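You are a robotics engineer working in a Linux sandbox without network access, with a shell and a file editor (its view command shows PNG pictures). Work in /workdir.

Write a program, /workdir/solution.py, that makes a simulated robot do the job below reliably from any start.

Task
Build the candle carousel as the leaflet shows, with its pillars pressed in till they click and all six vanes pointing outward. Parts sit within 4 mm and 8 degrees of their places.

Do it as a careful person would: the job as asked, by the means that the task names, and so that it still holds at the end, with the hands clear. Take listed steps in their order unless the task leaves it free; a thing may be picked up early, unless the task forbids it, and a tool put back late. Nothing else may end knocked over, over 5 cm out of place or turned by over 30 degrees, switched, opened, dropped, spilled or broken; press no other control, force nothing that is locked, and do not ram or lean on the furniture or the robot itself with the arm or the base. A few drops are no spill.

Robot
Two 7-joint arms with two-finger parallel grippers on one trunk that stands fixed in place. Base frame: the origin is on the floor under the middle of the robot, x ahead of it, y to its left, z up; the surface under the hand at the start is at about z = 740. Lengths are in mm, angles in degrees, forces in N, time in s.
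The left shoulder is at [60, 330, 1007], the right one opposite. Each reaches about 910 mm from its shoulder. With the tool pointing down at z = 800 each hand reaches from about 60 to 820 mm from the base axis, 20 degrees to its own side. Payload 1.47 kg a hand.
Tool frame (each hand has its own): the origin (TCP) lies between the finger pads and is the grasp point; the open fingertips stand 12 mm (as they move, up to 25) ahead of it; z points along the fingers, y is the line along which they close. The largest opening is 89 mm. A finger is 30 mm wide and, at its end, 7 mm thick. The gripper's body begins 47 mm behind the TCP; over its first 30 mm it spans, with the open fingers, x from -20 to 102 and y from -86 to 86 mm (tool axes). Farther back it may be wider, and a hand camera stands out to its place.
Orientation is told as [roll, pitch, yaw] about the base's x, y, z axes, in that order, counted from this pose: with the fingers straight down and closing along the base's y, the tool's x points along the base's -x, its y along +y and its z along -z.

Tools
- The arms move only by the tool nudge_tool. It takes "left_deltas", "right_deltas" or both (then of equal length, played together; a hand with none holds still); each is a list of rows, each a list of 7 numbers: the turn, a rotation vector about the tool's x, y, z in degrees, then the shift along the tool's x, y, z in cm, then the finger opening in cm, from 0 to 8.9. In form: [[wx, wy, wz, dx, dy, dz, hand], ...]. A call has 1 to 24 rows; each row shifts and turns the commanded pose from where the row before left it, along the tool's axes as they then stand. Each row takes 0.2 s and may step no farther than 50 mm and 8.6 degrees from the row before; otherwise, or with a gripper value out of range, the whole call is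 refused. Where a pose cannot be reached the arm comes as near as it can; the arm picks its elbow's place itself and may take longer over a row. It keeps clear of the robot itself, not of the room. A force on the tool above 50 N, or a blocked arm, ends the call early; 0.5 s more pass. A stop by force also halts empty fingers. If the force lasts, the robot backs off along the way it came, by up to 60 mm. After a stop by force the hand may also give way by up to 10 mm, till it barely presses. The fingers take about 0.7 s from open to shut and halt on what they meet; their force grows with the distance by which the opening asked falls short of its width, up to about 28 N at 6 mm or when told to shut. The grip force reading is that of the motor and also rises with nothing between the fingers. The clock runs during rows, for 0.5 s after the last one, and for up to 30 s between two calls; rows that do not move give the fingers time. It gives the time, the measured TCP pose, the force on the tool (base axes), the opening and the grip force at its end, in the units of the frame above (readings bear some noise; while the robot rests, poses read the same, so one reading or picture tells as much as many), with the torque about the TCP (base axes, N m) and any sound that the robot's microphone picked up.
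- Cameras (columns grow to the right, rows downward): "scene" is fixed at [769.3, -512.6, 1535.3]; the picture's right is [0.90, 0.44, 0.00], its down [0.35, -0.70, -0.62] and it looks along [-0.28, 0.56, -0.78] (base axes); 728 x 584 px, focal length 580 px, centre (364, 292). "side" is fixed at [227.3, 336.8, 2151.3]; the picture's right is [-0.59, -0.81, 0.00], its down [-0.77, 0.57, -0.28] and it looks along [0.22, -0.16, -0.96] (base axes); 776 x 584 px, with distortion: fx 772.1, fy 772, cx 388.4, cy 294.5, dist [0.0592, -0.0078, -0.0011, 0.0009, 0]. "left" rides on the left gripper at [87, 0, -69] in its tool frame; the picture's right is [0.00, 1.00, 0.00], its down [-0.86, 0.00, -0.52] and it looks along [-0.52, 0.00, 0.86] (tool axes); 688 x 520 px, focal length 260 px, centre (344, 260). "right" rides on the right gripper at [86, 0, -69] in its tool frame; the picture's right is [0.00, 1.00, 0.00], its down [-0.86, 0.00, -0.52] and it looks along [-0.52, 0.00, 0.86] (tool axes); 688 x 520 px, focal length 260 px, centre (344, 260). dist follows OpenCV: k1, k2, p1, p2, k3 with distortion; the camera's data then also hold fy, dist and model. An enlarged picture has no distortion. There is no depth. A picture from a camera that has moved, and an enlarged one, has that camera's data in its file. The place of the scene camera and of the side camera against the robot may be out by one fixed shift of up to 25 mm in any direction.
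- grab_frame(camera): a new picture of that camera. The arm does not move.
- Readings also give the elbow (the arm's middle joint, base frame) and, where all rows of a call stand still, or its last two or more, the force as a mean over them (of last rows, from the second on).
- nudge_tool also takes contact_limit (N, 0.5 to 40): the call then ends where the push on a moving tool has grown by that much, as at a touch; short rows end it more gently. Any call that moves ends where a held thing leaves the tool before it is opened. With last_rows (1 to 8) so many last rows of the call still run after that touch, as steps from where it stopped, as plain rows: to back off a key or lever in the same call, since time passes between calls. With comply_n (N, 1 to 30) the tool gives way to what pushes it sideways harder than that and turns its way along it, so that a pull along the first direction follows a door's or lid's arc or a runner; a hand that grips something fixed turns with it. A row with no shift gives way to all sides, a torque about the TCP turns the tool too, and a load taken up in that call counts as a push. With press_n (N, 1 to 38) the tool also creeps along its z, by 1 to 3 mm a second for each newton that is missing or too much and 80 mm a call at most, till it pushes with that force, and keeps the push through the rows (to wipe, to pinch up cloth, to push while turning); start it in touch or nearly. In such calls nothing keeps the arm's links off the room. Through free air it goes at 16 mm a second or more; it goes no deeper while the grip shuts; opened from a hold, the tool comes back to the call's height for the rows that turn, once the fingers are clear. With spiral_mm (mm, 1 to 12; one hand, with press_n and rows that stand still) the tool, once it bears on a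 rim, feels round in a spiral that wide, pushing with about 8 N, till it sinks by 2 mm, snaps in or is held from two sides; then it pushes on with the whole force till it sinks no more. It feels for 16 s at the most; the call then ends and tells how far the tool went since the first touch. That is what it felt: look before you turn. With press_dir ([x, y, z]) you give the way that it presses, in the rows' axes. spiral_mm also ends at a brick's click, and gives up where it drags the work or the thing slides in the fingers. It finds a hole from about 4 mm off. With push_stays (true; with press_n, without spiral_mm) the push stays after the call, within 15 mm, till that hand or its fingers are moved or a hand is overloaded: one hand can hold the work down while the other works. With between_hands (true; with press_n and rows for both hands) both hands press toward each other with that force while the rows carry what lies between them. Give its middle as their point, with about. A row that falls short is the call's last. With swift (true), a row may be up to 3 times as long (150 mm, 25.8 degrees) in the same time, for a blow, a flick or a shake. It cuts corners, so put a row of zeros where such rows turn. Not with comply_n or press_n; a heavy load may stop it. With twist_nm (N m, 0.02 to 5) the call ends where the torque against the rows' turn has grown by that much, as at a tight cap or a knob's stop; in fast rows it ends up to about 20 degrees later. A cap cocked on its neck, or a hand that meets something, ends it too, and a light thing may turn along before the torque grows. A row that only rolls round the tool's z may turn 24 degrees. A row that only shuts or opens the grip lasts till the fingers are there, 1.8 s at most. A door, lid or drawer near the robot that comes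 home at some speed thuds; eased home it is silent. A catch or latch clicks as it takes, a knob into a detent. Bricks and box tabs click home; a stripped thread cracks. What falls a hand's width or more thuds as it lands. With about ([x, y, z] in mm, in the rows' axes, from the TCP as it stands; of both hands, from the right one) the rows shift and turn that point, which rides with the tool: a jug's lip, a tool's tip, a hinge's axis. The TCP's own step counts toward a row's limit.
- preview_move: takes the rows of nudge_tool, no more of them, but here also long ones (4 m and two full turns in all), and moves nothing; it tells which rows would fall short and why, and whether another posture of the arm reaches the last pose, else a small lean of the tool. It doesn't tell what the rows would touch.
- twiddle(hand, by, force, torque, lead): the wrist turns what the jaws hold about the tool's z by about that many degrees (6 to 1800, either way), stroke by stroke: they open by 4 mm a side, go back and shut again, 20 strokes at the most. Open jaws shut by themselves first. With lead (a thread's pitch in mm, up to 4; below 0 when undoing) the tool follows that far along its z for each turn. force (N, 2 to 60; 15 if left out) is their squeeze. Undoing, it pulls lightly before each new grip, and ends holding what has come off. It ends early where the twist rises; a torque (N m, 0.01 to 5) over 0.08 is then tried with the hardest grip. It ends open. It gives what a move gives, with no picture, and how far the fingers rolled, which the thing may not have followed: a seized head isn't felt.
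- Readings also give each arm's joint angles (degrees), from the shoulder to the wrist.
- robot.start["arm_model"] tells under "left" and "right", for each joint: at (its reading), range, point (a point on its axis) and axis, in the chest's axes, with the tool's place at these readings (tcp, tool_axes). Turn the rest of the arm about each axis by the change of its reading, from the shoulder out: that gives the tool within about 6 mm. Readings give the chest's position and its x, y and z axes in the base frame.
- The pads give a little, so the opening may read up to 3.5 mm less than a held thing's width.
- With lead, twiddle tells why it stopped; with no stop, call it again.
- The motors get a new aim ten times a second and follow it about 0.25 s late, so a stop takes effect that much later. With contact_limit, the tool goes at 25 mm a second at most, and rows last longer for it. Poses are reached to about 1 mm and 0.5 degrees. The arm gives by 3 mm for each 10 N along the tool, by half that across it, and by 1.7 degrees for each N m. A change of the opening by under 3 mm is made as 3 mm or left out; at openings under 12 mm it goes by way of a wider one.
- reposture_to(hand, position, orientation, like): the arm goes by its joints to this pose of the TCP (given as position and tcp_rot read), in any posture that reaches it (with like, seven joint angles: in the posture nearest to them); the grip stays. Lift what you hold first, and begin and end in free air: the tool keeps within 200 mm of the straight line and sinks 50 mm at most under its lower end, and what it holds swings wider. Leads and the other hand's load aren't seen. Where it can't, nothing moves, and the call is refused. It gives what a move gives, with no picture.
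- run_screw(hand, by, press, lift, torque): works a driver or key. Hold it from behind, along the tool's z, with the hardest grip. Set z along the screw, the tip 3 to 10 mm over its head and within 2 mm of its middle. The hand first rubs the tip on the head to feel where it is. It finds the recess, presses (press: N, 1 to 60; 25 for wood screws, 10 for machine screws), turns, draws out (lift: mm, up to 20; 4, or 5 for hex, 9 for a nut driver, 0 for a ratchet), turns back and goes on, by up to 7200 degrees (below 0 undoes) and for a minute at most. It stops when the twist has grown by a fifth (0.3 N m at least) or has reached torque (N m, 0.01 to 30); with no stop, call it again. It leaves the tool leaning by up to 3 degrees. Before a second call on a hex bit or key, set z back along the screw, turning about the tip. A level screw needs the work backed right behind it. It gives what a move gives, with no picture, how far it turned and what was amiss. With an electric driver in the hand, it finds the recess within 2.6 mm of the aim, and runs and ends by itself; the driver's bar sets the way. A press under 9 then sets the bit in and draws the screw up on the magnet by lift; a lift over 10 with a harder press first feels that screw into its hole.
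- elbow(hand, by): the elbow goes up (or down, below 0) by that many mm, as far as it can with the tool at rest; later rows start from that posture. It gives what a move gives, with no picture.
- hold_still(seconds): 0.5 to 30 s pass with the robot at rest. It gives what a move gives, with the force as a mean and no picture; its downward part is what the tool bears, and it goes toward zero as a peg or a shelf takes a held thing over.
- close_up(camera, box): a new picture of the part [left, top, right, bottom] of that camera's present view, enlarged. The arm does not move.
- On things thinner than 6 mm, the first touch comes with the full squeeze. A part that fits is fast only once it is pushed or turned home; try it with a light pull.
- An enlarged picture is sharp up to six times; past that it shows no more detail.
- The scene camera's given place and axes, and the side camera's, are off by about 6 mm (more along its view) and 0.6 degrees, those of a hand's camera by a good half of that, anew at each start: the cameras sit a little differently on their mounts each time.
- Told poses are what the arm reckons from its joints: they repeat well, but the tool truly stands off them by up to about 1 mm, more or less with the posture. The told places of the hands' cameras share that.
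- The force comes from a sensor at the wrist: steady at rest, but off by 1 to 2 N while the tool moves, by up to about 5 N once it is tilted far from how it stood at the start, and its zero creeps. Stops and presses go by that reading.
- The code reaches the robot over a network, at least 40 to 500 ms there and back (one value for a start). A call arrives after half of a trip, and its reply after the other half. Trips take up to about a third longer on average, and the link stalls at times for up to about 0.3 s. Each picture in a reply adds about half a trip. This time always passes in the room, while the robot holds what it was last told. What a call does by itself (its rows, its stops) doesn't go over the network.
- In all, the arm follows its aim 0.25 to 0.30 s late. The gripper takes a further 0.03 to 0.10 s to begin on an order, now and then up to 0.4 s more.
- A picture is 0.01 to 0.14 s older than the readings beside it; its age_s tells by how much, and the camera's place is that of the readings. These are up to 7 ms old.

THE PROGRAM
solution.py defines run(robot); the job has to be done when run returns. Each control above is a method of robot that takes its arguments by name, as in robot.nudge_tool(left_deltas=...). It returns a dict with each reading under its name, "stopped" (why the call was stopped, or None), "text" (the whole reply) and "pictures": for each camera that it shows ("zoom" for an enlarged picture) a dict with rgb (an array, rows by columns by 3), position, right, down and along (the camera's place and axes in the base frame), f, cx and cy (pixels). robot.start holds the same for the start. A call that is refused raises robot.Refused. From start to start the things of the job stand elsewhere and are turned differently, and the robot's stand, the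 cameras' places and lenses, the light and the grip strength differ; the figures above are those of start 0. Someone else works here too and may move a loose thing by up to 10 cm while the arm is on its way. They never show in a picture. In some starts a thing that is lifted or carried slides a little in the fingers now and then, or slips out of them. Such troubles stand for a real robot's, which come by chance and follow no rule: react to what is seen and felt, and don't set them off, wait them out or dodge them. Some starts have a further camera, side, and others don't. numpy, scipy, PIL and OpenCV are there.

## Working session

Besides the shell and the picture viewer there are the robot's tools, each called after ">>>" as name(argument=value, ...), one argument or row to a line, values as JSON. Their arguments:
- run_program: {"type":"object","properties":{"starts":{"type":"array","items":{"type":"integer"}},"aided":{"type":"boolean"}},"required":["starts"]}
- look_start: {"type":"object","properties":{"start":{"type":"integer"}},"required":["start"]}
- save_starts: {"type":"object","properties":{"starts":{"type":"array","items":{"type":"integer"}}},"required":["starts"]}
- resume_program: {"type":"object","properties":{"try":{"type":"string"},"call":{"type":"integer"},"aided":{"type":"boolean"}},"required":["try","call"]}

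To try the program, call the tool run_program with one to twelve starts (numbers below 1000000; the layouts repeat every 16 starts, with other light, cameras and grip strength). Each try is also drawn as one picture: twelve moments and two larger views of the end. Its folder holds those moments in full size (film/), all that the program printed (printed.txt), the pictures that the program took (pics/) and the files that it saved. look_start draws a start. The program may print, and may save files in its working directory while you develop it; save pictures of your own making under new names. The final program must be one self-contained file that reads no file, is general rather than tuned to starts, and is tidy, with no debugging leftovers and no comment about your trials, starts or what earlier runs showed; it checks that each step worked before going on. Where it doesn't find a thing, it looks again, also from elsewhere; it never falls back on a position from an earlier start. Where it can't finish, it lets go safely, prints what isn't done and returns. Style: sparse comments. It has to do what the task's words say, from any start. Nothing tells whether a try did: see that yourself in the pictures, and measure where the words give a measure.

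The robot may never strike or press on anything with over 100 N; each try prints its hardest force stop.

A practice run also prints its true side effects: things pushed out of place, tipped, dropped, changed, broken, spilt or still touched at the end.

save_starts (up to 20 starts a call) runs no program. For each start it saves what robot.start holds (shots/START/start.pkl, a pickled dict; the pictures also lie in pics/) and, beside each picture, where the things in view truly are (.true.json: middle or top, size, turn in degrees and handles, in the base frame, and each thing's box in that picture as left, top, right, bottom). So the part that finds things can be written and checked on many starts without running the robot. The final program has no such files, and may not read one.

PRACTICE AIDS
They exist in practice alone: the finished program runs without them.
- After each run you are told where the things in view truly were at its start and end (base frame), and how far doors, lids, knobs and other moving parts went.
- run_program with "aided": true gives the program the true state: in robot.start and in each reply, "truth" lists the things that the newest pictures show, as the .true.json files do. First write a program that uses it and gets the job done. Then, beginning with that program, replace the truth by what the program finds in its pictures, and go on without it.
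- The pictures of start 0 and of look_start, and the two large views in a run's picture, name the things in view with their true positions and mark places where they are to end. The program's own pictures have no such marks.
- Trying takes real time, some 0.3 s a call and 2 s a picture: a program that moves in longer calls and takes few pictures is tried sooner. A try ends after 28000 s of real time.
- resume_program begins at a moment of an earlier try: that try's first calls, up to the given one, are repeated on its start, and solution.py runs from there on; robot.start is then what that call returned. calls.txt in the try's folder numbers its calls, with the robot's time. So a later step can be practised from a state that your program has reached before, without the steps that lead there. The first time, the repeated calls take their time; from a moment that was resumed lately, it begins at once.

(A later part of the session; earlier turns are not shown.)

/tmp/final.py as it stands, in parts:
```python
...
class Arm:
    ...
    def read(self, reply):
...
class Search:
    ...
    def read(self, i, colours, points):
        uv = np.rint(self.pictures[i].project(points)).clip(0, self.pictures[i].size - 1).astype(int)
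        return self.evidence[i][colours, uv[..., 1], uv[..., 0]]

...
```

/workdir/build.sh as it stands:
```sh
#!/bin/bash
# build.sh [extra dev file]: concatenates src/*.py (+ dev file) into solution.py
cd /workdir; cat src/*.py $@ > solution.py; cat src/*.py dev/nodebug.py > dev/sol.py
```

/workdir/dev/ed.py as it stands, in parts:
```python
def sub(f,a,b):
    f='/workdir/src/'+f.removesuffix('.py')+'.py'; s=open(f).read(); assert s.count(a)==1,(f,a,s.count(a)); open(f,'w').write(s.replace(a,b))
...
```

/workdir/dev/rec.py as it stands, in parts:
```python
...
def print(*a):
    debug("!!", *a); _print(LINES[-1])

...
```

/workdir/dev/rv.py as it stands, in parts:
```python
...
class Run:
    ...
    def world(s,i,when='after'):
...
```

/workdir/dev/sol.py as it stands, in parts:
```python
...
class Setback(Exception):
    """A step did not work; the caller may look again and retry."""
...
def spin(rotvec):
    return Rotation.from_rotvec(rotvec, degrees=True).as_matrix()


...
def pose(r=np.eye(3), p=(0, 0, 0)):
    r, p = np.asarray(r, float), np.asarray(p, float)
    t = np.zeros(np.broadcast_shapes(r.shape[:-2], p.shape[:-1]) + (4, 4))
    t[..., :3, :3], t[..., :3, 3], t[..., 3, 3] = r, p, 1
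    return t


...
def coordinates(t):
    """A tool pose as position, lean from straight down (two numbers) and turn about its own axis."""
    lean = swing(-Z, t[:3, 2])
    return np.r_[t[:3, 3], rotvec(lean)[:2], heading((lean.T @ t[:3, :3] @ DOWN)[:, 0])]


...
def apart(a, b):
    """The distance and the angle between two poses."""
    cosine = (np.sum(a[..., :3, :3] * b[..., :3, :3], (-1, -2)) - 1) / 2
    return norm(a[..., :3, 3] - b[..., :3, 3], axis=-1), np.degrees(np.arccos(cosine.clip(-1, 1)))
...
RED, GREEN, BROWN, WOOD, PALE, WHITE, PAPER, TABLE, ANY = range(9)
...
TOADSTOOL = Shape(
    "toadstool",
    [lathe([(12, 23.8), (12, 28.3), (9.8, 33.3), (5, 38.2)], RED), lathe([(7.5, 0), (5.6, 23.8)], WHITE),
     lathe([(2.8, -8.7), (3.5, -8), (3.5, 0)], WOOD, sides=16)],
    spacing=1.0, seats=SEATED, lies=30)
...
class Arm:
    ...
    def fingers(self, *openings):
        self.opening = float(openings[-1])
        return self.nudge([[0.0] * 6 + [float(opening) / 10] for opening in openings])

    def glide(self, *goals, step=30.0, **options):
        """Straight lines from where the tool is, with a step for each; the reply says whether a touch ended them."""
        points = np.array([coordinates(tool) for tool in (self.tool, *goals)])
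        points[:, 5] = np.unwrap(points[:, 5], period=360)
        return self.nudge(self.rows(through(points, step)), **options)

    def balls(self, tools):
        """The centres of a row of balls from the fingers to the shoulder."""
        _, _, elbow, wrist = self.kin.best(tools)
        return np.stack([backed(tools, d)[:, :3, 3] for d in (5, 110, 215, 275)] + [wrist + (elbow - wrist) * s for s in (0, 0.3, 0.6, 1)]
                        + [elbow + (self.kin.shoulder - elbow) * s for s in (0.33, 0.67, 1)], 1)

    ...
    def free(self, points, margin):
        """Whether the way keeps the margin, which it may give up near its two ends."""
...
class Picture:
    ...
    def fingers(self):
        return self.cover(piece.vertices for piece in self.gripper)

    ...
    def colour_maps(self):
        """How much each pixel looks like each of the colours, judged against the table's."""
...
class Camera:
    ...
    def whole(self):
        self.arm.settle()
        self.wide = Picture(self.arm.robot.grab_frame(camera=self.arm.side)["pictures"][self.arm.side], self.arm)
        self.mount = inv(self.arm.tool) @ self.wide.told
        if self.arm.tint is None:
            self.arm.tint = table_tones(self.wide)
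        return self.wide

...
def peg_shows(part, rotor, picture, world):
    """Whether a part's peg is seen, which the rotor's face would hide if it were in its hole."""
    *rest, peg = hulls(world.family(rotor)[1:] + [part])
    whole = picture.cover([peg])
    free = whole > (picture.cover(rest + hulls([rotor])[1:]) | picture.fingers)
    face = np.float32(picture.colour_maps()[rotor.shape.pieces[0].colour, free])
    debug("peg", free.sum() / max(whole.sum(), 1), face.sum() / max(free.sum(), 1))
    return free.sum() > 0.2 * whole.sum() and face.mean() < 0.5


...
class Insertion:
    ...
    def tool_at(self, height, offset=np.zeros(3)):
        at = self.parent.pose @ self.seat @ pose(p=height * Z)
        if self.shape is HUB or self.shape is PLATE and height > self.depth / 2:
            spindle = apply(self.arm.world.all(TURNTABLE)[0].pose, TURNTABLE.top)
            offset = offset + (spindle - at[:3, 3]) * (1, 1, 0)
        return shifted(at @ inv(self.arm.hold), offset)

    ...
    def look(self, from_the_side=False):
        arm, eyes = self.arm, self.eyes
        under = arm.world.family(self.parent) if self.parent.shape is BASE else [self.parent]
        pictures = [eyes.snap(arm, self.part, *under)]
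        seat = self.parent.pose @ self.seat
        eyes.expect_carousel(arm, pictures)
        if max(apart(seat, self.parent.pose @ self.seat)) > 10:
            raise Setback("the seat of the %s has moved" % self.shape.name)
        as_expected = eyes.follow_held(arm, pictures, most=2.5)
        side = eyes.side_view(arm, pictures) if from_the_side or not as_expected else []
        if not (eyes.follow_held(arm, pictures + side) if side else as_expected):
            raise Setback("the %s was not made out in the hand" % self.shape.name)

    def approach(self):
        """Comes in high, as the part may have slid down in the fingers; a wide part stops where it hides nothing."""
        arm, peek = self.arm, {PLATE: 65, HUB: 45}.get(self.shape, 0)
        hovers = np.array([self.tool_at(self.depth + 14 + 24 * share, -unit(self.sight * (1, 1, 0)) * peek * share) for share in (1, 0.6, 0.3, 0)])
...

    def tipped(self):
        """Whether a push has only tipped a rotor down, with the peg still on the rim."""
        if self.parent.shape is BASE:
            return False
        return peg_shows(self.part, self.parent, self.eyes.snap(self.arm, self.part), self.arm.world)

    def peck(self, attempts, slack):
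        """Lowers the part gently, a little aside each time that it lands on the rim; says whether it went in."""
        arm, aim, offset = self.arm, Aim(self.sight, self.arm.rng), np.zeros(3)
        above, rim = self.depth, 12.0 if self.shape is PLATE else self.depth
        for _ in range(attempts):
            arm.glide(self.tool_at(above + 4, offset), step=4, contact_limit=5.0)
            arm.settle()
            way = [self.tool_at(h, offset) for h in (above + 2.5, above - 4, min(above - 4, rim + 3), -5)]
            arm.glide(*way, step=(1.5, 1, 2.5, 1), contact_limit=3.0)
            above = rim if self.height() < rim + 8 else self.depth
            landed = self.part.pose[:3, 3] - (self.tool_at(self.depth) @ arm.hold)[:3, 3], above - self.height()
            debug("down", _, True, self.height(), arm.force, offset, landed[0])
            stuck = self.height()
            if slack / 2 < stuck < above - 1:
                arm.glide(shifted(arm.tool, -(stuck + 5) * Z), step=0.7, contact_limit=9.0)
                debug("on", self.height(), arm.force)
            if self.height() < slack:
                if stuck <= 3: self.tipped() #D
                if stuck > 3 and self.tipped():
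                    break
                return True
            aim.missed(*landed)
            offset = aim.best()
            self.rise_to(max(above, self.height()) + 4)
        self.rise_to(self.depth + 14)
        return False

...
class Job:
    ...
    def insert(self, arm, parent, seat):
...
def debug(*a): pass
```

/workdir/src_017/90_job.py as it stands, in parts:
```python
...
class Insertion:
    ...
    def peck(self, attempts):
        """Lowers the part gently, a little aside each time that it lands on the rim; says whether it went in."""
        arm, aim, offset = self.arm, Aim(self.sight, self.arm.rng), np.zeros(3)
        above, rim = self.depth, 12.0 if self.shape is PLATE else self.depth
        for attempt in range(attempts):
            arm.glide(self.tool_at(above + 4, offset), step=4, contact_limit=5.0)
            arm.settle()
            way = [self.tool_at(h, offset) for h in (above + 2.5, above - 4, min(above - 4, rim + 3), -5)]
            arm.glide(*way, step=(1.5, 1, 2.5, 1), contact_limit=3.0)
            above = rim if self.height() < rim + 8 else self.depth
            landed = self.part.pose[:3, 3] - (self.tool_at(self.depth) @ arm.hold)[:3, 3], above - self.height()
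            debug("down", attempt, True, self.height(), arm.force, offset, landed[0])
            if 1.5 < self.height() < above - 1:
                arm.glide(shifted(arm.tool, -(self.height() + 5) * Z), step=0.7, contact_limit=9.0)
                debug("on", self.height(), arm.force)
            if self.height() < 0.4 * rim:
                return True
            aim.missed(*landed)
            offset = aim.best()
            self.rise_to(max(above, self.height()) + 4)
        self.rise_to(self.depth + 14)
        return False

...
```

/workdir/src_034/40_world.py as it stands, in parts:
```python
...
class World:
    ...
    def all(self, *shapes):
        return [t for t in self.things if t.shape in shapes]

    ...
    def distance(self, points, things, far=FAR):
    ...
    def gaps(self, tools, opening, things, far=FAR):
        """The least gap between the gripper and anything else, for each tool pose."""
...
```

```bash
cd /workdir && python3 - <<'EOF'
import sys; sys.path.insert(0,'dev')
from ed import *
sub('70_fit','''    face = np.float32(picture.colour_maps()[rotor.shape.pieces[0].colour, free])
    debug("peg", free.sum() / max(whole.sum(), 1), face.sum() / max(free.sum(), 1))
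    return free.sum() > 0.2 * whole.sum() and face.mean() < 0.5
''','''    wood = np.float32(picture.colour_maps()[WOOD, free])
    debug("peg", free.sum() / max(whole.sum(), 1), wood.sum() / max(free.sum(), 1))
    return free.sum() > 0.2 * whole.sum() and wood.mean() > 0.5
''')
sub('90_job','''                if stuck <= 3: self.tipped() #D
                if stuck > 3 and self.tipped():
''','''                if not (attempt or stuck > 3): self.on_the_rim() #D
                if (attempt or stuck > 3) and self.on_the_rim():
''')
sub('90_job','''        for _ in range(attempts):
            arm.glide(self.tool_at(above + 4''','''        for attempt in range(attempts):
            arm.glide(self.tool_at(above + 4''')
sub('90_job','''debug("down", _, True''','''debug("down", attempt, True''')
sub('90_job','''    def tipped(self):
        """Whether a push has only tipped a rotor down, with the peg still on the rim."""
''','''    def on_the_rim(self):
        """Whether the hand has only gone down because a rotor has tipped or the part has swung in the fingers."""
''')
sub('90_job','''        seat = self.parent.pose @ self.seat
        eyes.expect_carousel''','''        seat, hold = self.parent.pose @ self.seat, arm.hold
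        eyes.expect_carousel''')
sub('90_job','''            raise Setback("the %s was not made out in the hand" % self.shape.name)

''','''            raise Setback("the %s was not made out in the hand" % self.shape.name)
        if apart(hold, arm.hold)[1] > 15:
            raise Setback("the %s has swung in the fingers" % self.shape.name)

''')
EOF
cat src/*.py dev/nodebug.py > dev/sol.py; cd dev; OPENBLAS_NUM_THREADS=1 python3 t38.py | tail -4; cd ..; grep -n -A4 "^def apart" src/10_geom.py; sed -n 1,135p src/80_grasps.py
```

```text
peg 0.6302108876900442 0.9975650535019456
708 [-0.27 -0.21  4.42] True
peg 0.603727317312408 1.0
713 [ 0.8  -1.09 -3.33] True
145:def apart(a, b):
146-    """The distance and the angle between two poses."""
147-    cosine = (np.sum(a[..., :3, :3] * b[..., :3, :3], (-1, -2)) - 1) / 2
148-    return norm(a[..., :3, 3] - b[..., :3, 3], axis=-1), np.degrees(np.arccos(cosine.clip(-1, 1)))


# ---------------------------------------------------------------- choosing grasps

Grasp = namedtuple("Grasp", "arm tool width cost")
Route = namedtuple("Route", "cost first second meeting seat", defaults=[None] * 4)
Slide = namedtuple("Slide", "cost arm tool opening shift")
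NO_ROUTE = Route(np.inf)
HOVER = 45.0
APPROACH = np.array([0.0, 10, 22, 34, HOVER])


def opening_for(width, letting_go=False):
    return np.maximum(width + (4.5 if letting_go else 9.0), 14.0)


def cheapest(routes):
    return min([NO_ROUTE, *routes], key=lambda route: route.cost)


def round_pinch(width, low, high, anchors, cost=0.0):
    return np.eye(4), width, np.outer(np.linspace(low, high, 12), Z), np.outer(anchors, Z), cost


class Grasps:
    """Tool poses in a shape's frame, a row for each kind and a column for each turn about its axis.

    A pinch is a frame whose y axis the fingers close along, the width there, the points that the pads can touch,
    the points to aim at and an extra cost. In its seat, the shape may be turned by any multiple of `period` columns.
    """

    def __init__(self, shape, *pinches, period=1):
        self.shape, self.period = shape, period
        found = [self.pinched(*pinch) for pinch in pinches]
        tools, self.widths, self.costs = map(np.concatenate, zip(*found))
        self.pinch = np.repeat(np.arange(len(found)), [len(entry[0]) for entry in found])
        _, self.typical, self.attitude = np.unique(tools[:, :3, :3].round(2) + 0, axis=0, return_index=True, return_inverse=True)
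        self.tools = upright(np.zeros(3), np.arange(0, 360, 360 if shape is VANE else 15)) @ tools[:, None]

    def pinched(self, frame, width, patch, anchors, extra):
        shape, end = self.shape, tip(width)
        slants, flips = [*range(0, 360, 15), -7, 7], (0, 180) if shape is VANE else [0]
        sides = (-11, -7, -3, 0, 3, 7, 11) if width == 12 or shape is TOADSTOOL else (-8, 0, 8)
        anchor, slant, flip, depth, side = grid(range(len(anchors)), slants, flips, (2.5, 5, 8, 12, 18), sides).T
        tools = frame @ pose(turn(Y, slant) @ DOWN @ turn(Z, flip), anchors[anchor.astype(int)]) @ pose(p=np.c_[side, 0 * side, depth - end])
        on_pad = apply(inv(tools) @ frame, patch)
        inner = np.minimum(15.5 - np.abs(on_pad[..., 0]), 20 - np.abs(on_pad[..., 2] - end + 20))
        shares = (inner > 0) / ((inner > 0).sum(1, keepdims=True) + 1e-9)
        centre = np.einsum("nk,nkj->nj", shares, on_pad)
        spread = np.sqrt(np.sum(shares * np.sum((on_pad - centre[:, None]) ** 2, 2), 1))
        cost = extra + 5 * np.exp(-inner.max(1) / 4) + 3 * np.exp(-spread / 1.6) + (centre[:, 0] / 12) ** 2
        cost += (norm(apply(inv(tools), shape.middle) - centre, axis=1) / 70) ** 2
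        keep = np.flatnonzero((inner.max(1) > 3) & (spread > 0.9))
        wide = opening_for(width)
        tests = [(width + 0.7, 0, points, 0.3) for points in (shape.sparse, shape.cloud)]
        for opening, back, points, least in tests + [(wide, back, shape.sparse, 2) for back in APPROACH[1:]]:
            gaps = box_distance(gripper_boxes(opening), apply(inv(backed(tools[keep], back)), points))
            keep = keep[gaps.min(1) > least]
        gaps = shape.distance(apply(backed(tools[keep], tip(wide) - end), gripper_points(wide)), 3.0)
        keep = keep[gaps.min(1) > 1.5]
        keep = keep[cost[keep] < cost[keep].min() + 4]
        return tools[keep], np.full(len(keep), width), cost[keep]


@cache
def grasps_of(shape):
    post_points = grid((-5, -2.5, 0, 2.5, 5), [0], np.arange(1.5, 20, 2))
    blade_points = np.array([(x, 0, y * (4 + 0.25 * x)) for x in range(12, 67, 4) for y in (-0.9, -0.45, 0, 0.45, 0.9)])
    across = BLADE @ upright(np.zeros(3), 90.0)
    pinches = {
        TURNTABLE: [round_pinch(5.0, 70, 144, (85, 110, 130)), round_pinch(14.0, 14, 60, (35, 50), 1)],
        TOADSTOOL: [round_pinch(24.0, 23.8, 29.3, [26]), round_pinch(15.0, 0, 5, [2], 1.5)],
        PILLAR: [round_pinch(16.0, 92, 105, [98]), round_pinch(14.4, 34, 56, [45], 0.7), round_pinch(16.0, 0, 14, [7], 1)],
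        PLATE: [round_pinch(24.0, 8, 22, [13, 15])],
        CANDLE: [round_pinch(13.8, 1, 67, (10, 30, 45, 58))],
        HUB: [round_pinch(18.0, 12, 29, (18, 22))],
        VANE: [(np.eye(4), 12.0, post_points, np.outer((9, 14), Z), 0),
               (across, 12.0, apply(inv(across), post_points[:, (1, 0, 2)]), np.outer((9.7, 7.7), Z), 0.5),
               (BLADE @ pose(turn(X, 90.0)), 2.0, blade_points, np.array([(32, 0, 0), (48, 0, 0), (58, 0, 0), (52, 0, 8), (52, 0, -8)]), 1.5)],
    }[shape]
    return Grasps(shape, *pinches, period=6 if shape is PLATE else 1)


def slant_of_view(tools, point):
    return between(point - apply(tools, EYE), -Z)


def strain_of(arm, tools, point, easy_lean=35.0, least=6.0):
    """How awkward tool poses are to reach and to look from; inf where they are out of the question."""
    lean, cost = between(tools[:, :3, 2], -Z), np.full(len(tools), np.inf)
    slant, ok = slant_of_view(tools, point), lean < 2.1 * easy_lean
    if ok.any():
        cost[ok] = arm.kin.best(tools[ok], least)[0]
    for trouble in arm.troubles:
        distance, angle = apart(tools, trouble)
        cost += 6 * np.exp(-(distance / 70) ** 2 - (angle / 35) ** 2)
    return cost + (lean / easy_lean) ** 2 + (np.maximum(slant - 1.6 * easy_lean, 0) / 13) ** 2 + (np.maximum(25 - slant, 0) / 20) ** 2


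def tightness(gap):
    return np.where(gap > 0.3, 8 * np.exp(-np.abs(gap) / 2.6), np.inf)


def crowding_of(arm, tools, opening, things, rise, point):
    """The cost of what stands near the gripper as it comes in and rises with the part, or hides the point."""
    cost, ok = np.zeros(len(tools)), np.arange(len(tools))
    for way, slack in ((tools, 0), (backed(tools, 14), 0), (shifted(tools, rise / 2 * Z), 0), (backed(tools, 32), 1),
                       (backed(tools, HOVER), 3), (shifted(tools, rise * Z), 2)):
        cost[ok] = np.maximum(cost[ok], tightness(arm.world.gaps(way[ok], opening, things, 12.0) - slack))
        ok = ok[np.isfinite(cost[ok])]
        if not len(ok):
            return cost
    way = np.concatenate([tools[ok], backed(tools[ok], HOVER), shifted(tools[ok], rise * Z)])
    gap = arm.link_gaps(way, things, arm.other.home)
    cost[ok] += (np.where(gap > 12, 2 * np.exp(-np.abs(gap) / 20), np.inf) + 0.15 * arm.kin.best(way)[0]).reshape(3, -1).sum(0)
    eyes, shares = apply(tools[ok], EYE)[:, None] + rise * Z, np.linspace(0.05, 0.8, 24)
    sight = arm.world.distance(eyes + (point + rise / 2 * Z - eyes) * shares[:, None], things, 12.0) / shares
    cost[ok] += 3 * ramp(sight.min(1), 14, 2)
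    return cost


class Costs:
    """What each grasp costs an arm to take a part where it is, or to leave it at a seat.

    The costs are estimates from the fingertips alone, till they are settled.
    """

    def __init__(self, arm, part, seat=None, rise=25.0):
        self.arm, self.rise, self.grasps = arm, rise, grasps_of(part.shape)
        at, grasps = part.pose if seat is None else seat, self.grasps
        self.things = [t for t in arm.world.standing(part) if norm(t.middle - at[:3, 3]) < t.shape.radius + 700]
        self.tools, self.openings = at @ grasps.tools, opening_for(grasps.widths, seat is not None)
        typical = self.tools[grasps.typical]
        self.middle = apply(at, part.shape.middle)
        strains = strain_of(arm, typical.reshape(-1, 4, 4), self.middle, least=-15)
```

```bash
cd /workdir && ./build.sh dev/rec.py && python3 -c "import ast;ast.parse(open('solution.py').read())" && cp -r src src_045; df -h /workdir | tail -1
```

```text
/dev/vda        252G  3.0G   79G   4% /
```

>>> run_program(
  starts=[64,66,69,70,71,72],
)

```text
start 64: the program ran to its end; ended at 1430 s after 704 calls; force stops 0; side effects: none; picture: runs/045_start64/film.png
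truly, at the start (base frame, mm): carousel base middle [589.0, 113.0, 758.0], turned -99.0 degrees; green turntable middle [744.0, 315.0, 816.0], turned -178.0 degrees; red toadstool middle [421.0, 543.0, 763.0], turned 126.0 degrees; red toadstool middle [487.0, 565.0, 763.0], turned -70.0 degrees; red toadstool middle [406.0, 297.0, 750.0], turned 54.0 degrees; carousel top plate middle [635.0, 482.0, 777.0], turned -90.0 degrees; red fan hub middle [442.0, 455.0, 774.0], turned 128.0 degrees; fan vane middle [468.0, -103.0, 763.0], turned -87.0 degrees; fan vane middle [447.0, -232.0, 755.0], turned -51.0 degrees; fan vane middle [538.0, -100.0, 763.0], turned -87.0 degrees; fan vane middle [544.0, -214.0, 763.0], turned -87.0 degrees; fan vane middle [608.0, -96.0, 763.0], turned -87.0 degrees; fan vane middle [615.0, -285.0, 755.0], turned 61.0 degrees; thin red candle middle [520.0, 520.0, 779.0], turned -90.0 degrees; thin red candle middle [520.0, 462.0, 779.0], turned -90.0 degrees; thin red candle middle [456.0, 352.0, 779.0], turned -90.0 degrees
truly, at the end (base frame, mm): carousel base middle [589.0, 113.0, 758.0], turned -99.0 degrees; green turntable middle [589.0, 113.0, 827.0], turned 52.0 degrees; red toadstool middle [615.0, 123.0, 787.0], turned 33.0 degrees; red toadstool middle [585.0, 85.0, 787.0], turned 43.0 degrees; red toadstool middle [567.0, 130.0, 787.0], turned 176.0 degrees; carousel top plate middle [589.0, 113.0, 876.0], turned 81.0 degrees; red fan hub middle [588.0, 112.0, 913.0], turned 119.0 degrees; fan vane middle [557.0, 168.0, 912.0], turned 119.0 degrees; fan vane middle [619.0, 56.0, 912.0], turned -61.0 degrees; fan vane middle [555.0, 57.0, 912.0], turned -121.0 degrees; fan vane middle [621.0, 167.0, 912.0], turned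 59.0 degrees; fan vane middle [524.0, 113.0, 912.0], turned 179.0 degrees; fan vane middle [653.0, 111.0, 912.0], turned -1.0 degrees; thin red candle middle [603.0, 200.0, 797.0], turned 0.0 degrees; thin red candle middle [502.0, 127.0, 797.0], turned 56.0 degrees; thin red candle middle [675.0, 99.0, 797.0], turned -134.0 degrees
1430.0 c704 p114 !! The carousel is built.
cpu 339 pics 115 mem 487

start 66: the program ran to its end; ended at 1367 s after 682 calls; force stops 0; side effects: none; picture: runs/045_start66/film.png
truly, at the start (base frame, mm): carousel base middle [465.0, 62.0, 758.0], turned -93.0 degrees; green turntable middle [512.0, 287.0, 823.0], turned -92.0 degrees; red toadstool middle [390.0, 520.0, 763.0], turned 79.0 degrees; red toadstool middle [322.0, 418.0, 772.0], turned -92.0 degrees; red toadstool middle [274.0, 272.0, 763.0], turned 6.0 degrees; carousel top plate middle [498.0, 431.0, 777.0], turned -92.0 degrees; red fan hub middle [404.0, 239.0, 774.0], turned 179.0 degrees; fan vane middle [314.0, -178.0, 755.0], turned -23.0 degrees; fan vane middle [328.0, -302.0, 755.0], turned -15.0 degrees; fan vane middle [398.0, -156.0, 763.0], turned -84.0 degrees; fan vane middle [409.0, -270.0, 763.0], turned -84.0 degrees; fan vane middle [468.0, -149.0, 763.0], turned -84.0 degrees; fan vane middle [436.0, -378.0, 752.0], turned 160.0 degrees; thin red candle middle [384.0, 474.0, 779.0], turned -92.0 degrees; thin red candle middle [382.0, 416.0, 779.0], turned -92.0 degrees; thin red candle middle [314.0, 309.0, 779.0], turned -92.0 degrees
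truly, at the end (base frame, mm): carousel base middle [465.0, 63.0, 758.0], turned -93.0 degrees; green turntable middle [465.0, 63.0, 827.0], turned 65.0 degrees; red toadstool middle [468.0, 35.0, 787.0], turned -159.0 degrees; red toadstool middle [489.0, 79.0, 787.0], turned -89.0 degrees; red toadstool middle [440.0, 75.0, 787.0], turned -36.0 degrees; carousel top plate middle [465.0, 62.0, 876.0], turned -3.0 degrees; red fan hub middle [465.0, 62.0, 913.0], turned 8.0 degrees; fan vane middle [402.0, 54.0, 912.0], turned -172.0 degrees; fan vane middle [504.0, 11.0, 912.0], turned -52.0 degrees; fan vane middle [490.0, 122.0, 912.0], turned 67.0 degrees; fan vane middle [441.0, 3.0, 912.0], turned -112.0 degrees; fan vane middle [426.0, 113.0, 912.0], turned 128.0 degrees; fan vane middle [529.0, 71.0, 912.0], turned 8.0 degrees; thin red candle middle [377.0, 66.0, 797.0], turned 62.0 degrees; thin red candle middle [553.0, 59.0, 797.0], turned -115.0 degrees; thin red candle middle [461.0, -25.0, 797.0], turned -121.0 degrees
1366.5 c682 p115 !! The carousel is built.
cpu 306 pics 116 mem 486

start 69: the program ran to its end; ended at 1530 s after 681 calls; force stops 0; side effects: none; picture: runs/045_start69/film.png
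truly, at the start (base frame, mm): carousel base middle [588.0, 35.0, 758.0], turned -104.0 degrees; green turntable middle [656.0, 277.0, 823.0], turned -84.0 degrees; red toadstool middle [410.0, 243.0, 750.0], turned -88.0 degrees; red toadstool middle [392.0, 389.0, 750.0], turned -96.0 degrees; red toadstool middle [417.0, 185.0, 763.0], turned 122.0 degrees; carousel top plate middle [621.0, 418.0, 777.0], turned -84.0 degrees; red fan hub middle [538.0, 274.0, 774.0], turned -84.0 degrees; fan vane middle [436.0, -218.0, 755.0], turned -38.0 degrees; fan vane middle [432.0, -361.0, 755.0], turned -61.0 degrees; fan vane middle [526.0, -196.0, 763.0], turned -88.0 degrees; fan vane middle [531.0, -311.0, 763.0], turned -88.0 degrees; fan vane middle [596.0, -194.0, 763.0], turned -88.0 degrees; fan vane middle [601.0, -308.0, 763.0], turned -88.0 degrees; thin red candle middle [502.0, 443.0, 779.0], turned -84.0 degrees; thin red candle middle [508.0, 385.0, 779.0], turned -84.0 degrees; thin red candle middle [457.0, 269.0, 779.0], turned -84.0 degrees
truly, at the end (base frame, mm): carousel base middle [588.0, 35.0, 758.0], turned -105.0 degrees; green turntable middle [588.0, 35.0, 827.0], turned -167.0 degrees; red toadstool middle [562.0, 43.0, 787.0], turned 32.0 degrees; red toadstool middle [609.0, 54.0, 787.0], turned -3.0 degrees; red toadstool middle [594.0, 8.0, 787.0], turned -34.0 degrees; carousel top plate middle [589.0, 34.0, 876.0], turned 165.0 degrees; red fan hub middle [588.0, 35.0, 913.0], turned -67.0 degrees; fan vane middle [550.0, -16.0, 912.0], turned -127.0 degrees; fan vane middle [614.0, -24.0, 912.0], turned -67.0 degrees; fan vane middle [563.0, 94.0, 912.0], turned 113.0 degrees; fan vane middle [524.0, 43.0, 912.0], turned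 173.0 degrees; fan vane middle [627.0, 87.0, 912.0], turned 53.0 degrees; fan vane middle [652.0, 28.0, 912.0], turned -7.0 degrees; thin red candle middle [610.0, 120.0, 797.0], turned 50.0 degrees; thin red candle middle [566.0, -50.0, 797.0], turned -147.0 degrees; thin red candle middle [673.0, 13.0, 797.0], turned 135.0 degrees
1529.9 c681 p114 !! The carousel is built.
cpu 377 pics 115 mem 487

start 70: the program ran to its end; ended at 1561 s after 709 calls; force stops 0; side effects: none; picture: runs/045_start70/film.png
truly, at the start (base frame, mm): carousel base middle [495.0, -24.0, 758.0], turned -95.0 degrees; green turntable middle [575.0, 178.0, 823.0], turned -94.0 degrees; red toadstool middle [320.0, 388.0, 763.0], turned -48.0 degrees; red toadstool middle [318.0, 326.0, 763.0], turned 2.0 degrees; red toadstool middle [317.0, 137.0, 763.0], turned 85.0 degrees; carousel top plate middle [564.0, 323.0, 777.0], turned -94.0 degrees; red fan hub middle [459.0, 195.0, 774.0], turned -94.0 degrees; fan vane middle [331.0, -381.0, 752.0], turned 74.0 degrees; fan vane middle [380.0, -375.0, 763.0], turned -87.0 degrees; fan vane middle [443.0, -256.0, 763.0], turned -87.0 degrees; fan vane middle [450.0, -371.0, 763.0], turned -87.0 degrees; fan vane middle [513.0, -252.0, 763.0], turned -87.0 degrees; fan vane middle [478.0, -482.0, 752.0], turned -7.0 degrees; thin red candle middle [452.0, 368.0, 779.0], turned -94.0 degrees; thin red candle middle [448.0, 310.0, 779.0], turned -94.0 degrees; thin red candle middle [377.0, 204.0, 779.0], turned -94.0 degrees
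truly, at the end (base frame, mm): carousel base middle [495.0, -24.0, 758.0], turned -95.0 degrees; green turntable middle [495.0, -24.0, 827.0], turned -139.0 degrees; red toadstool middle [514.0, -46.0, 787.0], turned -16.0 degrees; red toadstool middle [468.0, -30.0, 787.0], turned -67.0 degrees; red toadstool middle [505.0, 2.0, 787.0], turned -14.0 degrees; carousel top plate middle [496.0, -24.0, 876.0], turned 85.0 degrees; red fan hub middle [495.0, -25.0, 913.0], turned -157.0 degrees; fan vane middle [444.0, 14.0, 912.0], turned 143.0 degrees; fan vane middle [503.0, 39.0, 912.0], turned 83.0 degrees; fan vane middle [436.0, -50.0, 912.0], turned -157.0 degrees; fan vane middle [554.0, 1.0, 912.0], turned 23.0 degrees; fan vane middle [488.0, -88.0, 912.0], turned -97.0 degrees; fan vane middle [547.0, -63.0, 912.0], turned -37.0 degrees; thin red candle middle [488.0, -112.0, 797.0], turned -162.0 degrees; thin red candle middle [583.0, -32.0, 797.0], turned -143.0 degrees; thin red candle middle [408.0, -17.0, 797.0], turned 113.0 degrees
1560.6 c709 p119 !! The carousel is built.
cpu 341 pics 120 mem 485

start 71: the program ran to its end; ended at 2179 s after 1554 calls; force stops 0; side effects: pyramid toadstool2 on the floor; picture: runs/045_start71/film.png
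truly, at the start (base frame, mm): carousel base middle [444.0, 97.0, 758.0], turned -113.0 degrees; green turntable middle [555.0, 338.0, 823.0], turned -90.0 degrees; red toadstool middle [395.0, 568.0, 763.0], turned -47.0 degrees; red toadstool middle [327.0, 569.0, 763.0], turned -73.0 degrees; red toadstool middle [275.0, 399.0, 763.0], turned -119.0 degrees; carousel top plate middle [535.0, 482.0, 777.0], turned -90.0 degrees; red fan hub middle [438.0, 348.0, 774.0], turned -90.0 degrees; fan vane middle [358.0, -154.0, 763.0], turned -83.0 degrees; fan vane middle [325.0, -289.0, 750.0], turned 77.0 degrees; fan vane middle [428.0, -145.0, 763.0], turned -83.0 degrees; fan vane middle [442.0, -259.0, 763.0], turned -83.0 degrees; fan vane middle [497.0, -136.0, 763.0], turned -83.0 degrees; fan vane middle [512.0, -250.0, 763.0], turned -83.0 degrees; thin red candle middle [420.0, 520.0, 779.0], turned -90.0 degrees; thin red candle middle [420.0, 462.0, 779.0], turned -90.0 degrees; thin red candle middle [356.0, 352.0, 779.0], turned -90.0 degrees
truly, at the end (base frame, mm): carousel base middle [444.0, 97.0, 758.0], turned -113.0 degrees; green turntable middle [441.0, 98.0, 827.0], turned 16.0 degrees; red toadstool middle [423.0, 77.0, 787.0], turned 26.0 degrees; red toadstool middle [435.0, 124.0, 787.0], turned -120.0 degrees; red toadstool middle [168.0, 416.0, 10.0], turned 90.0 degrees; carousel top plate middle [535.0, 482.0, 777.0], turned -90.0 degrees; red fan hub middle [438.0, 348.0, 774.0], turned -90.0 degrees; fan vane middle [358.0, -154.0, 763.0], turned -83.0 degrees; fan vane middle [325.0, -289.0, 750.0], turned 77.0 degrees; fan vane middle [428.0, -145.0, 763.0], turned -83.0 degrees; fan vane middle [442.0, -259.0, 763.0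], turned -83.0 degrees; fan vane middle [497.0, -136.0, 763.0], turned -83.0 degrees; fan vane middle [512.0, -250.0, 763.0], turned -83.0 degrees; thin red candle middle [420.0, 520.0, 779.0], turned -90.0 degrees; thin red candle middle [420.0, 462.0, 779.0], turned -90.0 degrees; thin red candle middle [356.0, 352.0, 779.0], turned -90.0 degrees
 220.5 c124 p22 !! Setback: the toadstool is no longer where it was
 509.3 c331 p61 !! Setback: a toadstool was not found
 677.6 c459 p85 !! Setback: a toadstool was not found
 844.4 c585 p109 !! Setback: a toadstool was not found
1006.3 c710 p133 !! Setback: a toadstool was not found
1171.4 c838 p157 !! Setback: a toadstool was not found
1438.3 c1014 p189 !! Setback: a toadstool was not found
1621.5 c1149 p213 !! Setback: a toadstool was not found
1800.6 c1281 p237 !! Setback: a toadstool was not found
1987.0 c1417 p261 !! Setback: a toadstool was not found
2170.7 c1551 p285 !! Setback: a toadstool was not found
2178.7 c1554 p285 !! Not done: toadstool (1 not in place, 0 not clicked)
2178.7 c1554 p285 !! Not done: pillar (4 not in place, 0 not clicked)
2178.7 c1554 p285 !! Not done: top plate (1 not in place, 0 not clicked)
2178.7 c1554 p285 !! Not done: candle (4 not in place, 0 not clicked)
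2178.7 c1554 p285 !! Not done: hub (1 not in place, 0 not clicked)
2178.7 c1554 p285 !! Not done: vane (6 not in place, 0 not clicked)
cpu 318 pics 286 mem 456

start 72: the program ran to its end; ended at 1452 s after 691 calls; force stops 0; side effects: none; picture: runs/045_start72/film.png
truly, at the start (base frame, mm): carousel base middle [465.0, 51.0, 758.0], turned -82.0 degrees; green turntable middle [532.0, 284.0, 823.0], turned -90.0 degrees; red toadstool middle [338.0, 467.0, 772.0], turned -90.0 degrees; red toadstool middle [338.0, 409.0, 772.0], turned -90.0 degrees; red toadstool middle [298.0, 410.0, 763.0], turned 79.0 degrees; carousel top plate middle [513.0, 428.0, 777.0], turned -90.0 degrees; red fan hub middle [435.0, 306.0, 774.0], turned 89.0 degrees; fan vane middle [328.0, -208.0, 763.0], turned -98.0 degrees; fan vane middle [313.0, -322.0, 763.0], turned -98.0 degrees; fan vane middle [398.0, -217.0, 763.0], turned -98.0 degrees; fan vane middle [379.0, -410.0, 755.0], turned 39.0 degrees; fan vane middle [467.0, -227.0, 763.0], turned -98.0 degrees; fan vane middle [407.0, -138.0, 752.0], turned 168.0 degrees; thin red candle middle [398.0, 467.0, 779.0], turned -90.0 degrees; thin red candle middle [398.0, 409.0, 779.0], turned -90.0 degrees; thin red candle middle [333.0, 299.0, 779.0], turned -90.0 degrees
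truly, at the end (base frame, mm): carousel base middle [465.0, 51.0, 758.0], turned -82.0 degrees; green turntable middle [465.0, 52.0, 827.0], turned 127.0 degrees; red toadstool middle [491.0, 41.0, 787.0], turned -61.0 degrees; red toadstool middle [461.0, 79.0, 787.0], turned 14.0 degrees; red toadstool middle [442.0, 35.0, 787.0], turned -84.0 degrees; carousel top plate middle [465.0, 51.0, 876.0], turned -82.0 degrees; red fan hub middle [465.0, 52.0, 913.0], turned -39.0 degrees; fan vane middle [475.0, 115.0, 912.0], turned 81.0 degrees; fan vane middle [454.0, -12.0, 912.0], turned -99.0 degrees; fan vane middle [514.0, 11.0, 912.0], turned -39.0 degrees; fan vane middle [525.0, 74.0, 912.0], turned 21.0 degrees; fan vane middle [415.0, 92.0, 912.0], turned 141.0 degrees; fan vane middle [404.0, 29.0, 912.0], turned -159.0 degrees; thin red candle middle [477.0, -36.0, 797.0], turned -158.0 degrees; thin red candle middle [378.0, 39.0, 797.0], turned 103.0 degrees; thin red candle middle [452.0, 139.0, 797.0], turned 66.0 degrees
1451.9 c691 p117 !! The carousel is built.
cpu 330 pics 118 mem 479
```

```bash
cd /workdir && cp keep/final_034.py solution.py; head -24 runs/045_start71/debug.txt | cut -c1-170; grep -h " peg " runs/045*/debug.txt | awk '{print $5,$6}' | sort -k2 -n | tr '\n' ';'; ls runs/045_start71/film
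```

```text
 114.6 c91 p17 PLAN turntable left 0.86 5.00 [555. 339. 859.   0.   0. 165.] False
 155.4 c97 p18 pick turntable 0.81 [ 0.2 -0.1 -0.1] [-0.  -0.6 -0.9]
 159.5 c98 p18 close False 0.79
 160.5 c99 p18 width 5.60 [ 0.   0.2 -0.3]
 162.4 c100 p18 seating left 0.48
 167.8 c104 p19 carousel 0.94 [ 0.2 -0.1  0.3] [ 0.1  0.  -0.1]
 167.8 c104 p19 held 0.77 [-0.2 -0.1  0.6] [0.1 0.  0.2] 1
 171.2 c107 p20 carousel 0.95 [-0.  -0.4  0.4] [0.1 0.  0. ]
 171.2 c107 p20 held 0.81 [-0.2  0.   0.1] [-0.  -0.2  0.2] 1
 180.9 c111 p20 down 0 True -2.42 [0.2 0.2 0. ] [0. 0. 0.] [  0.2   0.1 -16.4]
 184.9 c115 p21 carousel 0.81 [-0.1  0.3  0. ] [ 0.  0. -0.]
 184.9 c115 p21 rotor turntable 0.76 [ 0.4 -0.1 -0.3] [-0.1 -0.5  0.3] 1
 184.9 c115 p21 turntable 1 [ 0.4 -0.1 -0.3] [-0.1 -0.5  0.3]
 184.9 c115 p21 check 0.79 [-0.3  0.  -1.3] [-0.2 -0.4  0.2]
 184.9 c115 p21 PLAN toadstool right 18.11 15.00 [278. 396. 793.  27.  11. -69.] True
 220.5 c123 p21 heard thud
 220.5 c124 p22 pick toadstool 0.06 [ 0.3 -0.3  0. ] [-0. -0. -0.]
 220.5 c124 p22 !! Setback: the toadstool is no longer where it was
 252.8 c151 p27 PLAN toadstool left 3.09 24.00 [391. 577. 794.  -6.  -3. 122.] False
 268.6 c156 p28 pick toadstool 0.84 [ 0.2 -0.2  0. ] [ 0.4 -0.5 -0.1]
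 272.7 c157 p28 close False 0.56
 274.1 c158 p28 width 24.40 [ 0.1  0.2 -0.2]
 276.0 c159 p28 seating left 0.95
 282.8 c163 p29 carousel 0.78 [ 0.1 -0.3  0. ] [-0. -0.  0.]
0.00 0.00;0.00 0.00;0.00 0.00;0.00 0.00;0.00 0.00;0.00 0.00;0.00 0.00;0.00 0.00;0.00 0.00;0.00 0.00;0.00 0.00;0.00 0.00;0.00 0.00;0.00 0.00;0.00 0.00;0.00 0.00;0.00 0.00;0.00 0.00;0.00 0.00;0.00 0.00;0.00 0.00;0.00 0.00;0.00 0.00;0.00 0.00;0.00 0.00;0.00 0.00;0.01 0.00;0.06 0.00;0.26 0.00;0.32 0.00;0.09 0.01;0.01 0.02;0.51 0.02;0.17 0.03;0.65 0.03;0.02 0.05;0.59 0.05;0.01 0.07;0.50 0.08;0.25 0.14;0.54 0.17;0.18 0.35;0.13 0.40;0.06 0.42;0.09 0.46;0.52 0.49;0.07 0.60;00_0s.png
01_47s.png
02_103s.png
03_218s.png
04_351s.png
05_538s.png
06_738s.png
07_958s.png
08_1183s.png
09_1486s.png
10_1830s.png
11_2179s.png
```

```bash
cd /workdir/dev && OPENBLAS_NUM_THREADS=1 python3 rv.py 45 71 8p 9p 22b 23p
```

```text
(no output)
```

View /workdir/v/a.png

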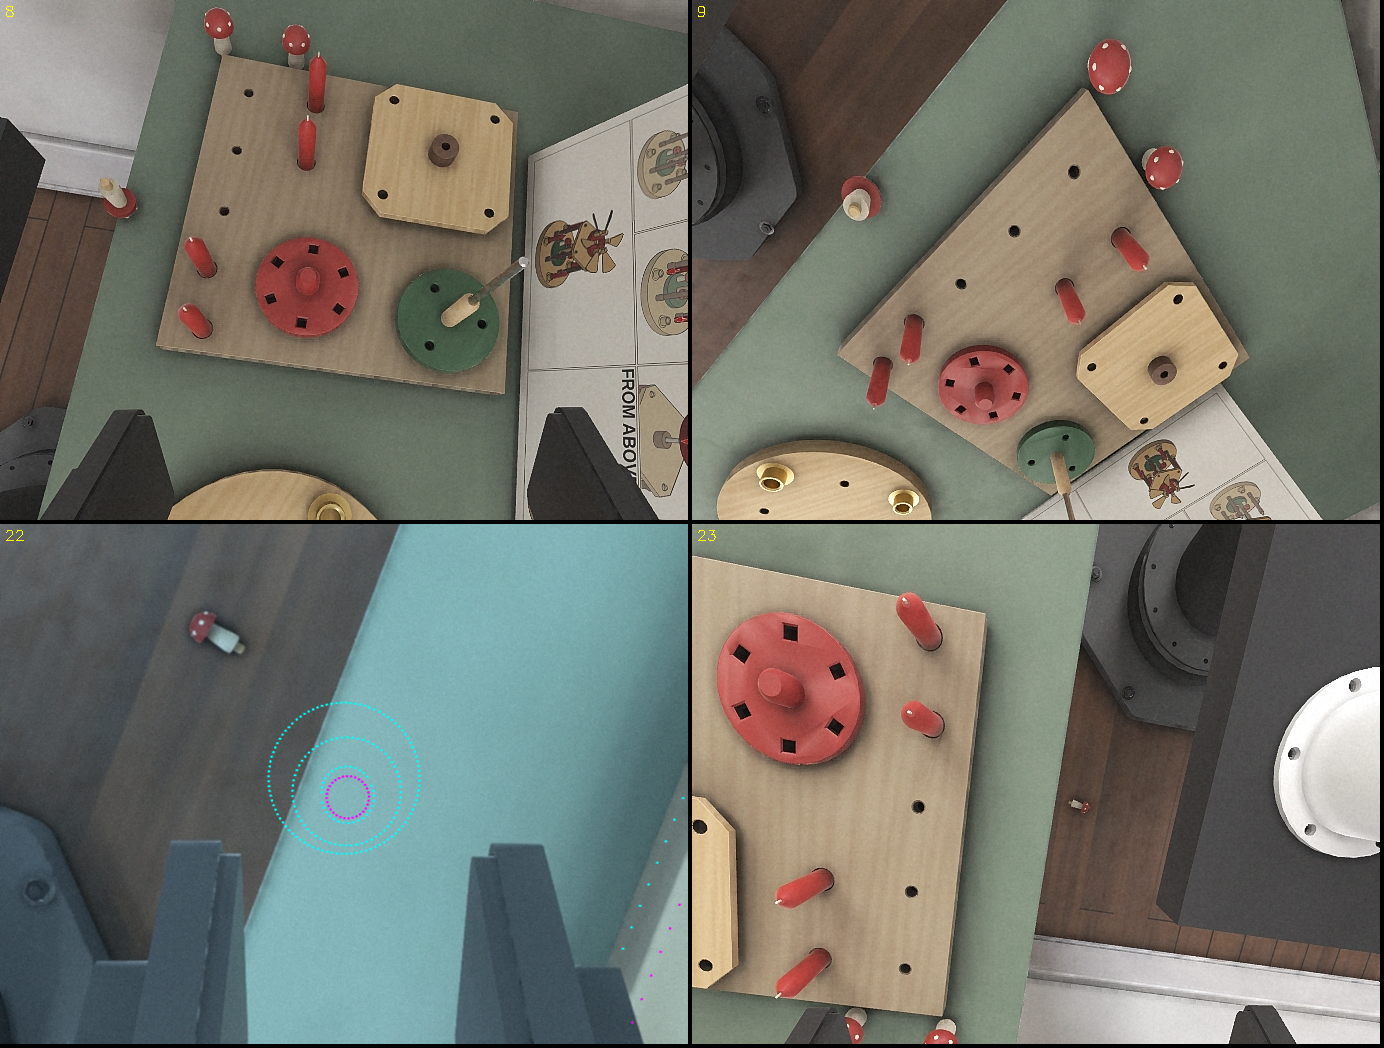

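```bash
cd /workdir/dev && cat > t39.py <<'EOF'
from rv import *
r=Run(45,71); w=r.world(22,'before'); t=min(w.all(TOADSTOOL),key=lambda t:t.pose[0,3]); print(t.pose[:3,3],w.low,w.high)
a=r.arms['right']; last=None
for i,(n,kw,rep,_) in enumerate(r.log[:125]):
    if i>=115:
        print(i+1,n,{k:(len(v) if isinstance(v,list) else v) for k,v in kw.items()},rep.get('clock'),rep.get('right_position'),rep.get('right_tcp_rot'),rep.get('right_grip_width'),rep.get('heard'),rep.get('stopped'),[k for k in rep if not k.startswith(('left','right','chest')) and k not in('clock','stopped','heard','text')], rep.get('right_joint angles'),rep.get('right_elbow'))
        if n=='nudge_tool' and 'right_deltas' in kw:
            a.read(last); T=a.tool
            for row in kw['right_deltas']:
                T=T@pose(spin(np.array(row[:3])),np.array(row[3:6])*10)
                g=w.gaps(T[None],row[6]*10,[t],150.)[0]; lg=(w.distance(a.balls(T[None])[:,2:7],[t],300)-(48,52,65,65,65)).min()
                print('   ',coordinates(T).round(),round(g,1),round(lg,1))
    if 'right_position' in rep: last=rep
EOF
OPENBLAS_NUM_THREADS=1 python3 t39.py; cat ../src/40_world.py | sed -n 23,83p
```

```text
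[275.41 400.89 778.43] [ 272. -484.] [1064.  712.]
116 preview_move {'left_deltas': 24} None None None None None None ['every row is in reach'] None None
117 nudge_tool {'left_deltas': 24} 208.7 [357.4, -600.8, 1108.1] [7.9, 1.8, -100.1] 88.8 None None [] [-95.8, 90.5, 146.9, 106.1, -71.6, 136.1, -61.3] [58.9, -625.0, 1048.0]
118 nudge_tool {'left_deltas': 4} 210.1 [357.4, -601.0, 1108.0] [7.9, 1.8, -100.1] 88.8 None None [] [-95.8, 90.6, 146.9, 106.1, -71.6, 136.1, -61.3] [58.9, -625.0, 1048.0]
119 elbow {'hand': 'right', 'by': 256.27865181977586} 212.1 [357.6, -601.1, 1107.9] [7.8, 1.7, -100.1] 88.8 None None [] [-168.7, 28.8, 136.9, 114.1, -15.2, 81.0, -107.5] [-37.9, -386.1, 1281.9]
120 preview_move {'right_deltas': 24} None None None None None None ['every row is in reach'] None None
121 nudge_tool {'right_deltas': 24} 217.9 [287.2, 342.4, 863.1] [-0.9, 28.1, -70.4] 23.6 None None [] [-93.8, -44.0, 153.2, 81.8, 53.6, 47.7, -74.5] [99.1, -95.1, 1184.9]
    [ 355. -559. 1108.    1.   -7.  -99.] 150.0 235.0
    [ 351. -517. 1108.    3.   -6.  -98.] 150.0 235.0
    [ 348. -476. 1108.    4.   -6.  -96.] 150.0 235.0
    [ 345. -434. 1108.    5.   -5.  -95.] 150.0 235.0
    [ 342. -392. 1108.    6.   -4.  -94.] 150.0 235.0
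    [ 339. -350. 1108.    7.   -3.  -92.] 150.0 235.0
    [ 336. -308. 1108.    8.   -2.  -91.] 150.0 235.0
    [ 333. -265. 1108.   10.   -1.  -90.] 150.0 235.0
    [ 330. -221. 1108.   11.   -1.  -88.] 150.0 235.0
    [ 326. -178. 1108.   12.    0.  -87.] 150.0 235.0
    [ 323. -135. 1108.   13.    1.  -85.] 150.0 235.0
    [ 320.  -91. 1108.   14.    2.  -84.] 150.0 235.0
    [ 317.  -48. 1108.   16.    3.  -83.] 150.0 235.0
    [ 314.   -5. 1108.   17.    4.  -81.] 150.0 235.0
    [ 311.   39. 1108.   18.    4.  -80.] 150.0 235.0
    [ 307.   82. 1108.   19.    5.  -79.] 150.0 235.0
    [ 305.  115. 1077.   20.    6.  -78.] 150.0 235.0
    [ 303.  147. 1047.   21.    7.  -77.] 150.0 235.0
    [ 300.  180. 1016.   22.    7.  -76.] 150.0 235.0
    [298. 212. 985.  23.   8. -75.] 150.0 235.0
    [295. 245. 955.  24.   8. -73.] 150.0 235.0
    [293. 277. 924.  25.   9. -72.] 150.0 235.0
    [291. 310. 893.  26.  10. -71.] 109.7 235.0
    [288. 342. 863.  26.  10. -70.] 67.5 235.0
122 nudge_tool {'right_deltas': 1} 219.4 [285.7, 375.4, 833.4] [-0.6, 29.5, -69.6] 23.6 None None [] [-93.3, -53.3, 150.4, 72.4, 60.2, 49.2, -75.9] [101.0, -70.0, 1145.0]
    [285. 375. 832.  27.  11. -69.] 28.7 217.9
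123 hold_still {'seconds': 0.5} 220.5 [285.7, 375.3, 833.3] [-0.6, 29.5, -69.6] 23.6 thud None [] [-93.3, -53.3, 150.4, 72.4, 60.2, 49.2, -75.9] [101.0, -70.0, 1145.0]
124 close_up {'camera': 'right', 'box': 4} None None None None None None ['4.48 times; it has an f, cx and cy of its own'] None None
125 elbow {'hand': 'right', 'by': 17.165515414146967} 222.6 [285.7, 375.6, 833.0] [-0.6, 29.6, -69.6] 23.6 None None [] [-106.7, -49.4, 172.5, 74.2, 40.3, 40.7, -68.6] [139.9, -86.1, 1158.1]
class World:
    """The table, the wall along its left edge and the things that have been found."""
    FAR = 25.0

    def __init__(self):
        self.things, self.table = [], TABLE_Z
        self.low, self.high = np.array([200.0, -750.0]), np.array([1200.0, 600.0])

    def all(self, *shapes):
        return [t for t in self.things if t.shape in shapes]

    def standing(self, *without):
        return [t for t in self.things if not t.hand and t not in without]

    def family(self, root):
        """A thing and all that is seated on it."""
        return [root] + [member for child in self.things if child.parent is root for member in self.family(child)]

    def arrange(self, root):
        for thing in self.family(root)[1:]:
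            thing.pose = thing.parent.pose @ thing.seat

    def relief(self):
        """A function that gives the height of the table, board, base or plate under points."""
        corner, heights = np.array([0, -1000]), np.full((2000, 1400), self.table, np.float32)
        for slab in self.all(BOARD, BASE) + [plate for plate in self.all(PLATE) if not plate.hand]:
            points = apply(slab.pose, slab.shape.pieces[0].vertices)
            paint(heights, points[:, :2] - corner, float(points[:, 2].max()))

        def under(points):
            cells = np.rint(points[..., :2] - corner).clip(0, (1399, 1999)).astype(int)
            return heights[cells[..., 1], cells[..., 0]]

        return under

    def from_wall(self, points):
        return self.high[1] + 10 - points[..., 1]

    def distance(self, points, things, far=FAR):
        flat = points.reshape(-1, 3)
        best = np.minimum(np.minimum(flat[:, 2] - self.table, self.from_wall(flat)), far)
        for thing in things:
            near = np.flatnonzero(np.sum((flat - thing.middle) ** 2, 1) < (thing.shape.radius + far) ** 2)
            if len(near):
                best[near] = thing.shape.distance(apply(inv(thing.pose), flat[near]), best[near])
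        return best.reshape(points.shape[:-1])

    def gaps(self, tools, opening, things, far=FAR):
        """The least gap between the gripper and anything else, for each tool pose."""
        boxes, back = gripper_boxes(opening), inv(tools)
        gap = self.distance(apply(tools, gripper_points(opening)), things, far).min(1)
        for thing in things:
            shape, local = thing.shape, back @ thing.pose
            near = np.flatnonzero(box_distance(boxes, apply(local, shape.middle)) - shape.radius < gap)
            if len(near):
                rough = box_distance(boxes, apply(local[near], shape.sparse))
                gap[near] = np.minimum(gap[near], rough.min(1))
                i, j = np.nonzero((rough < np.minimum(gap[near], 8)[:, None] + 8)[:, shape.cell])
                points = np.einsum("nij,nj->ni", local[near[i], :3, :3], shape.cloud[j]) + local[near[i], :3, 3]
                np.minimum.at(gap, near[i], box_distance(boxes, points))
        return gap
```

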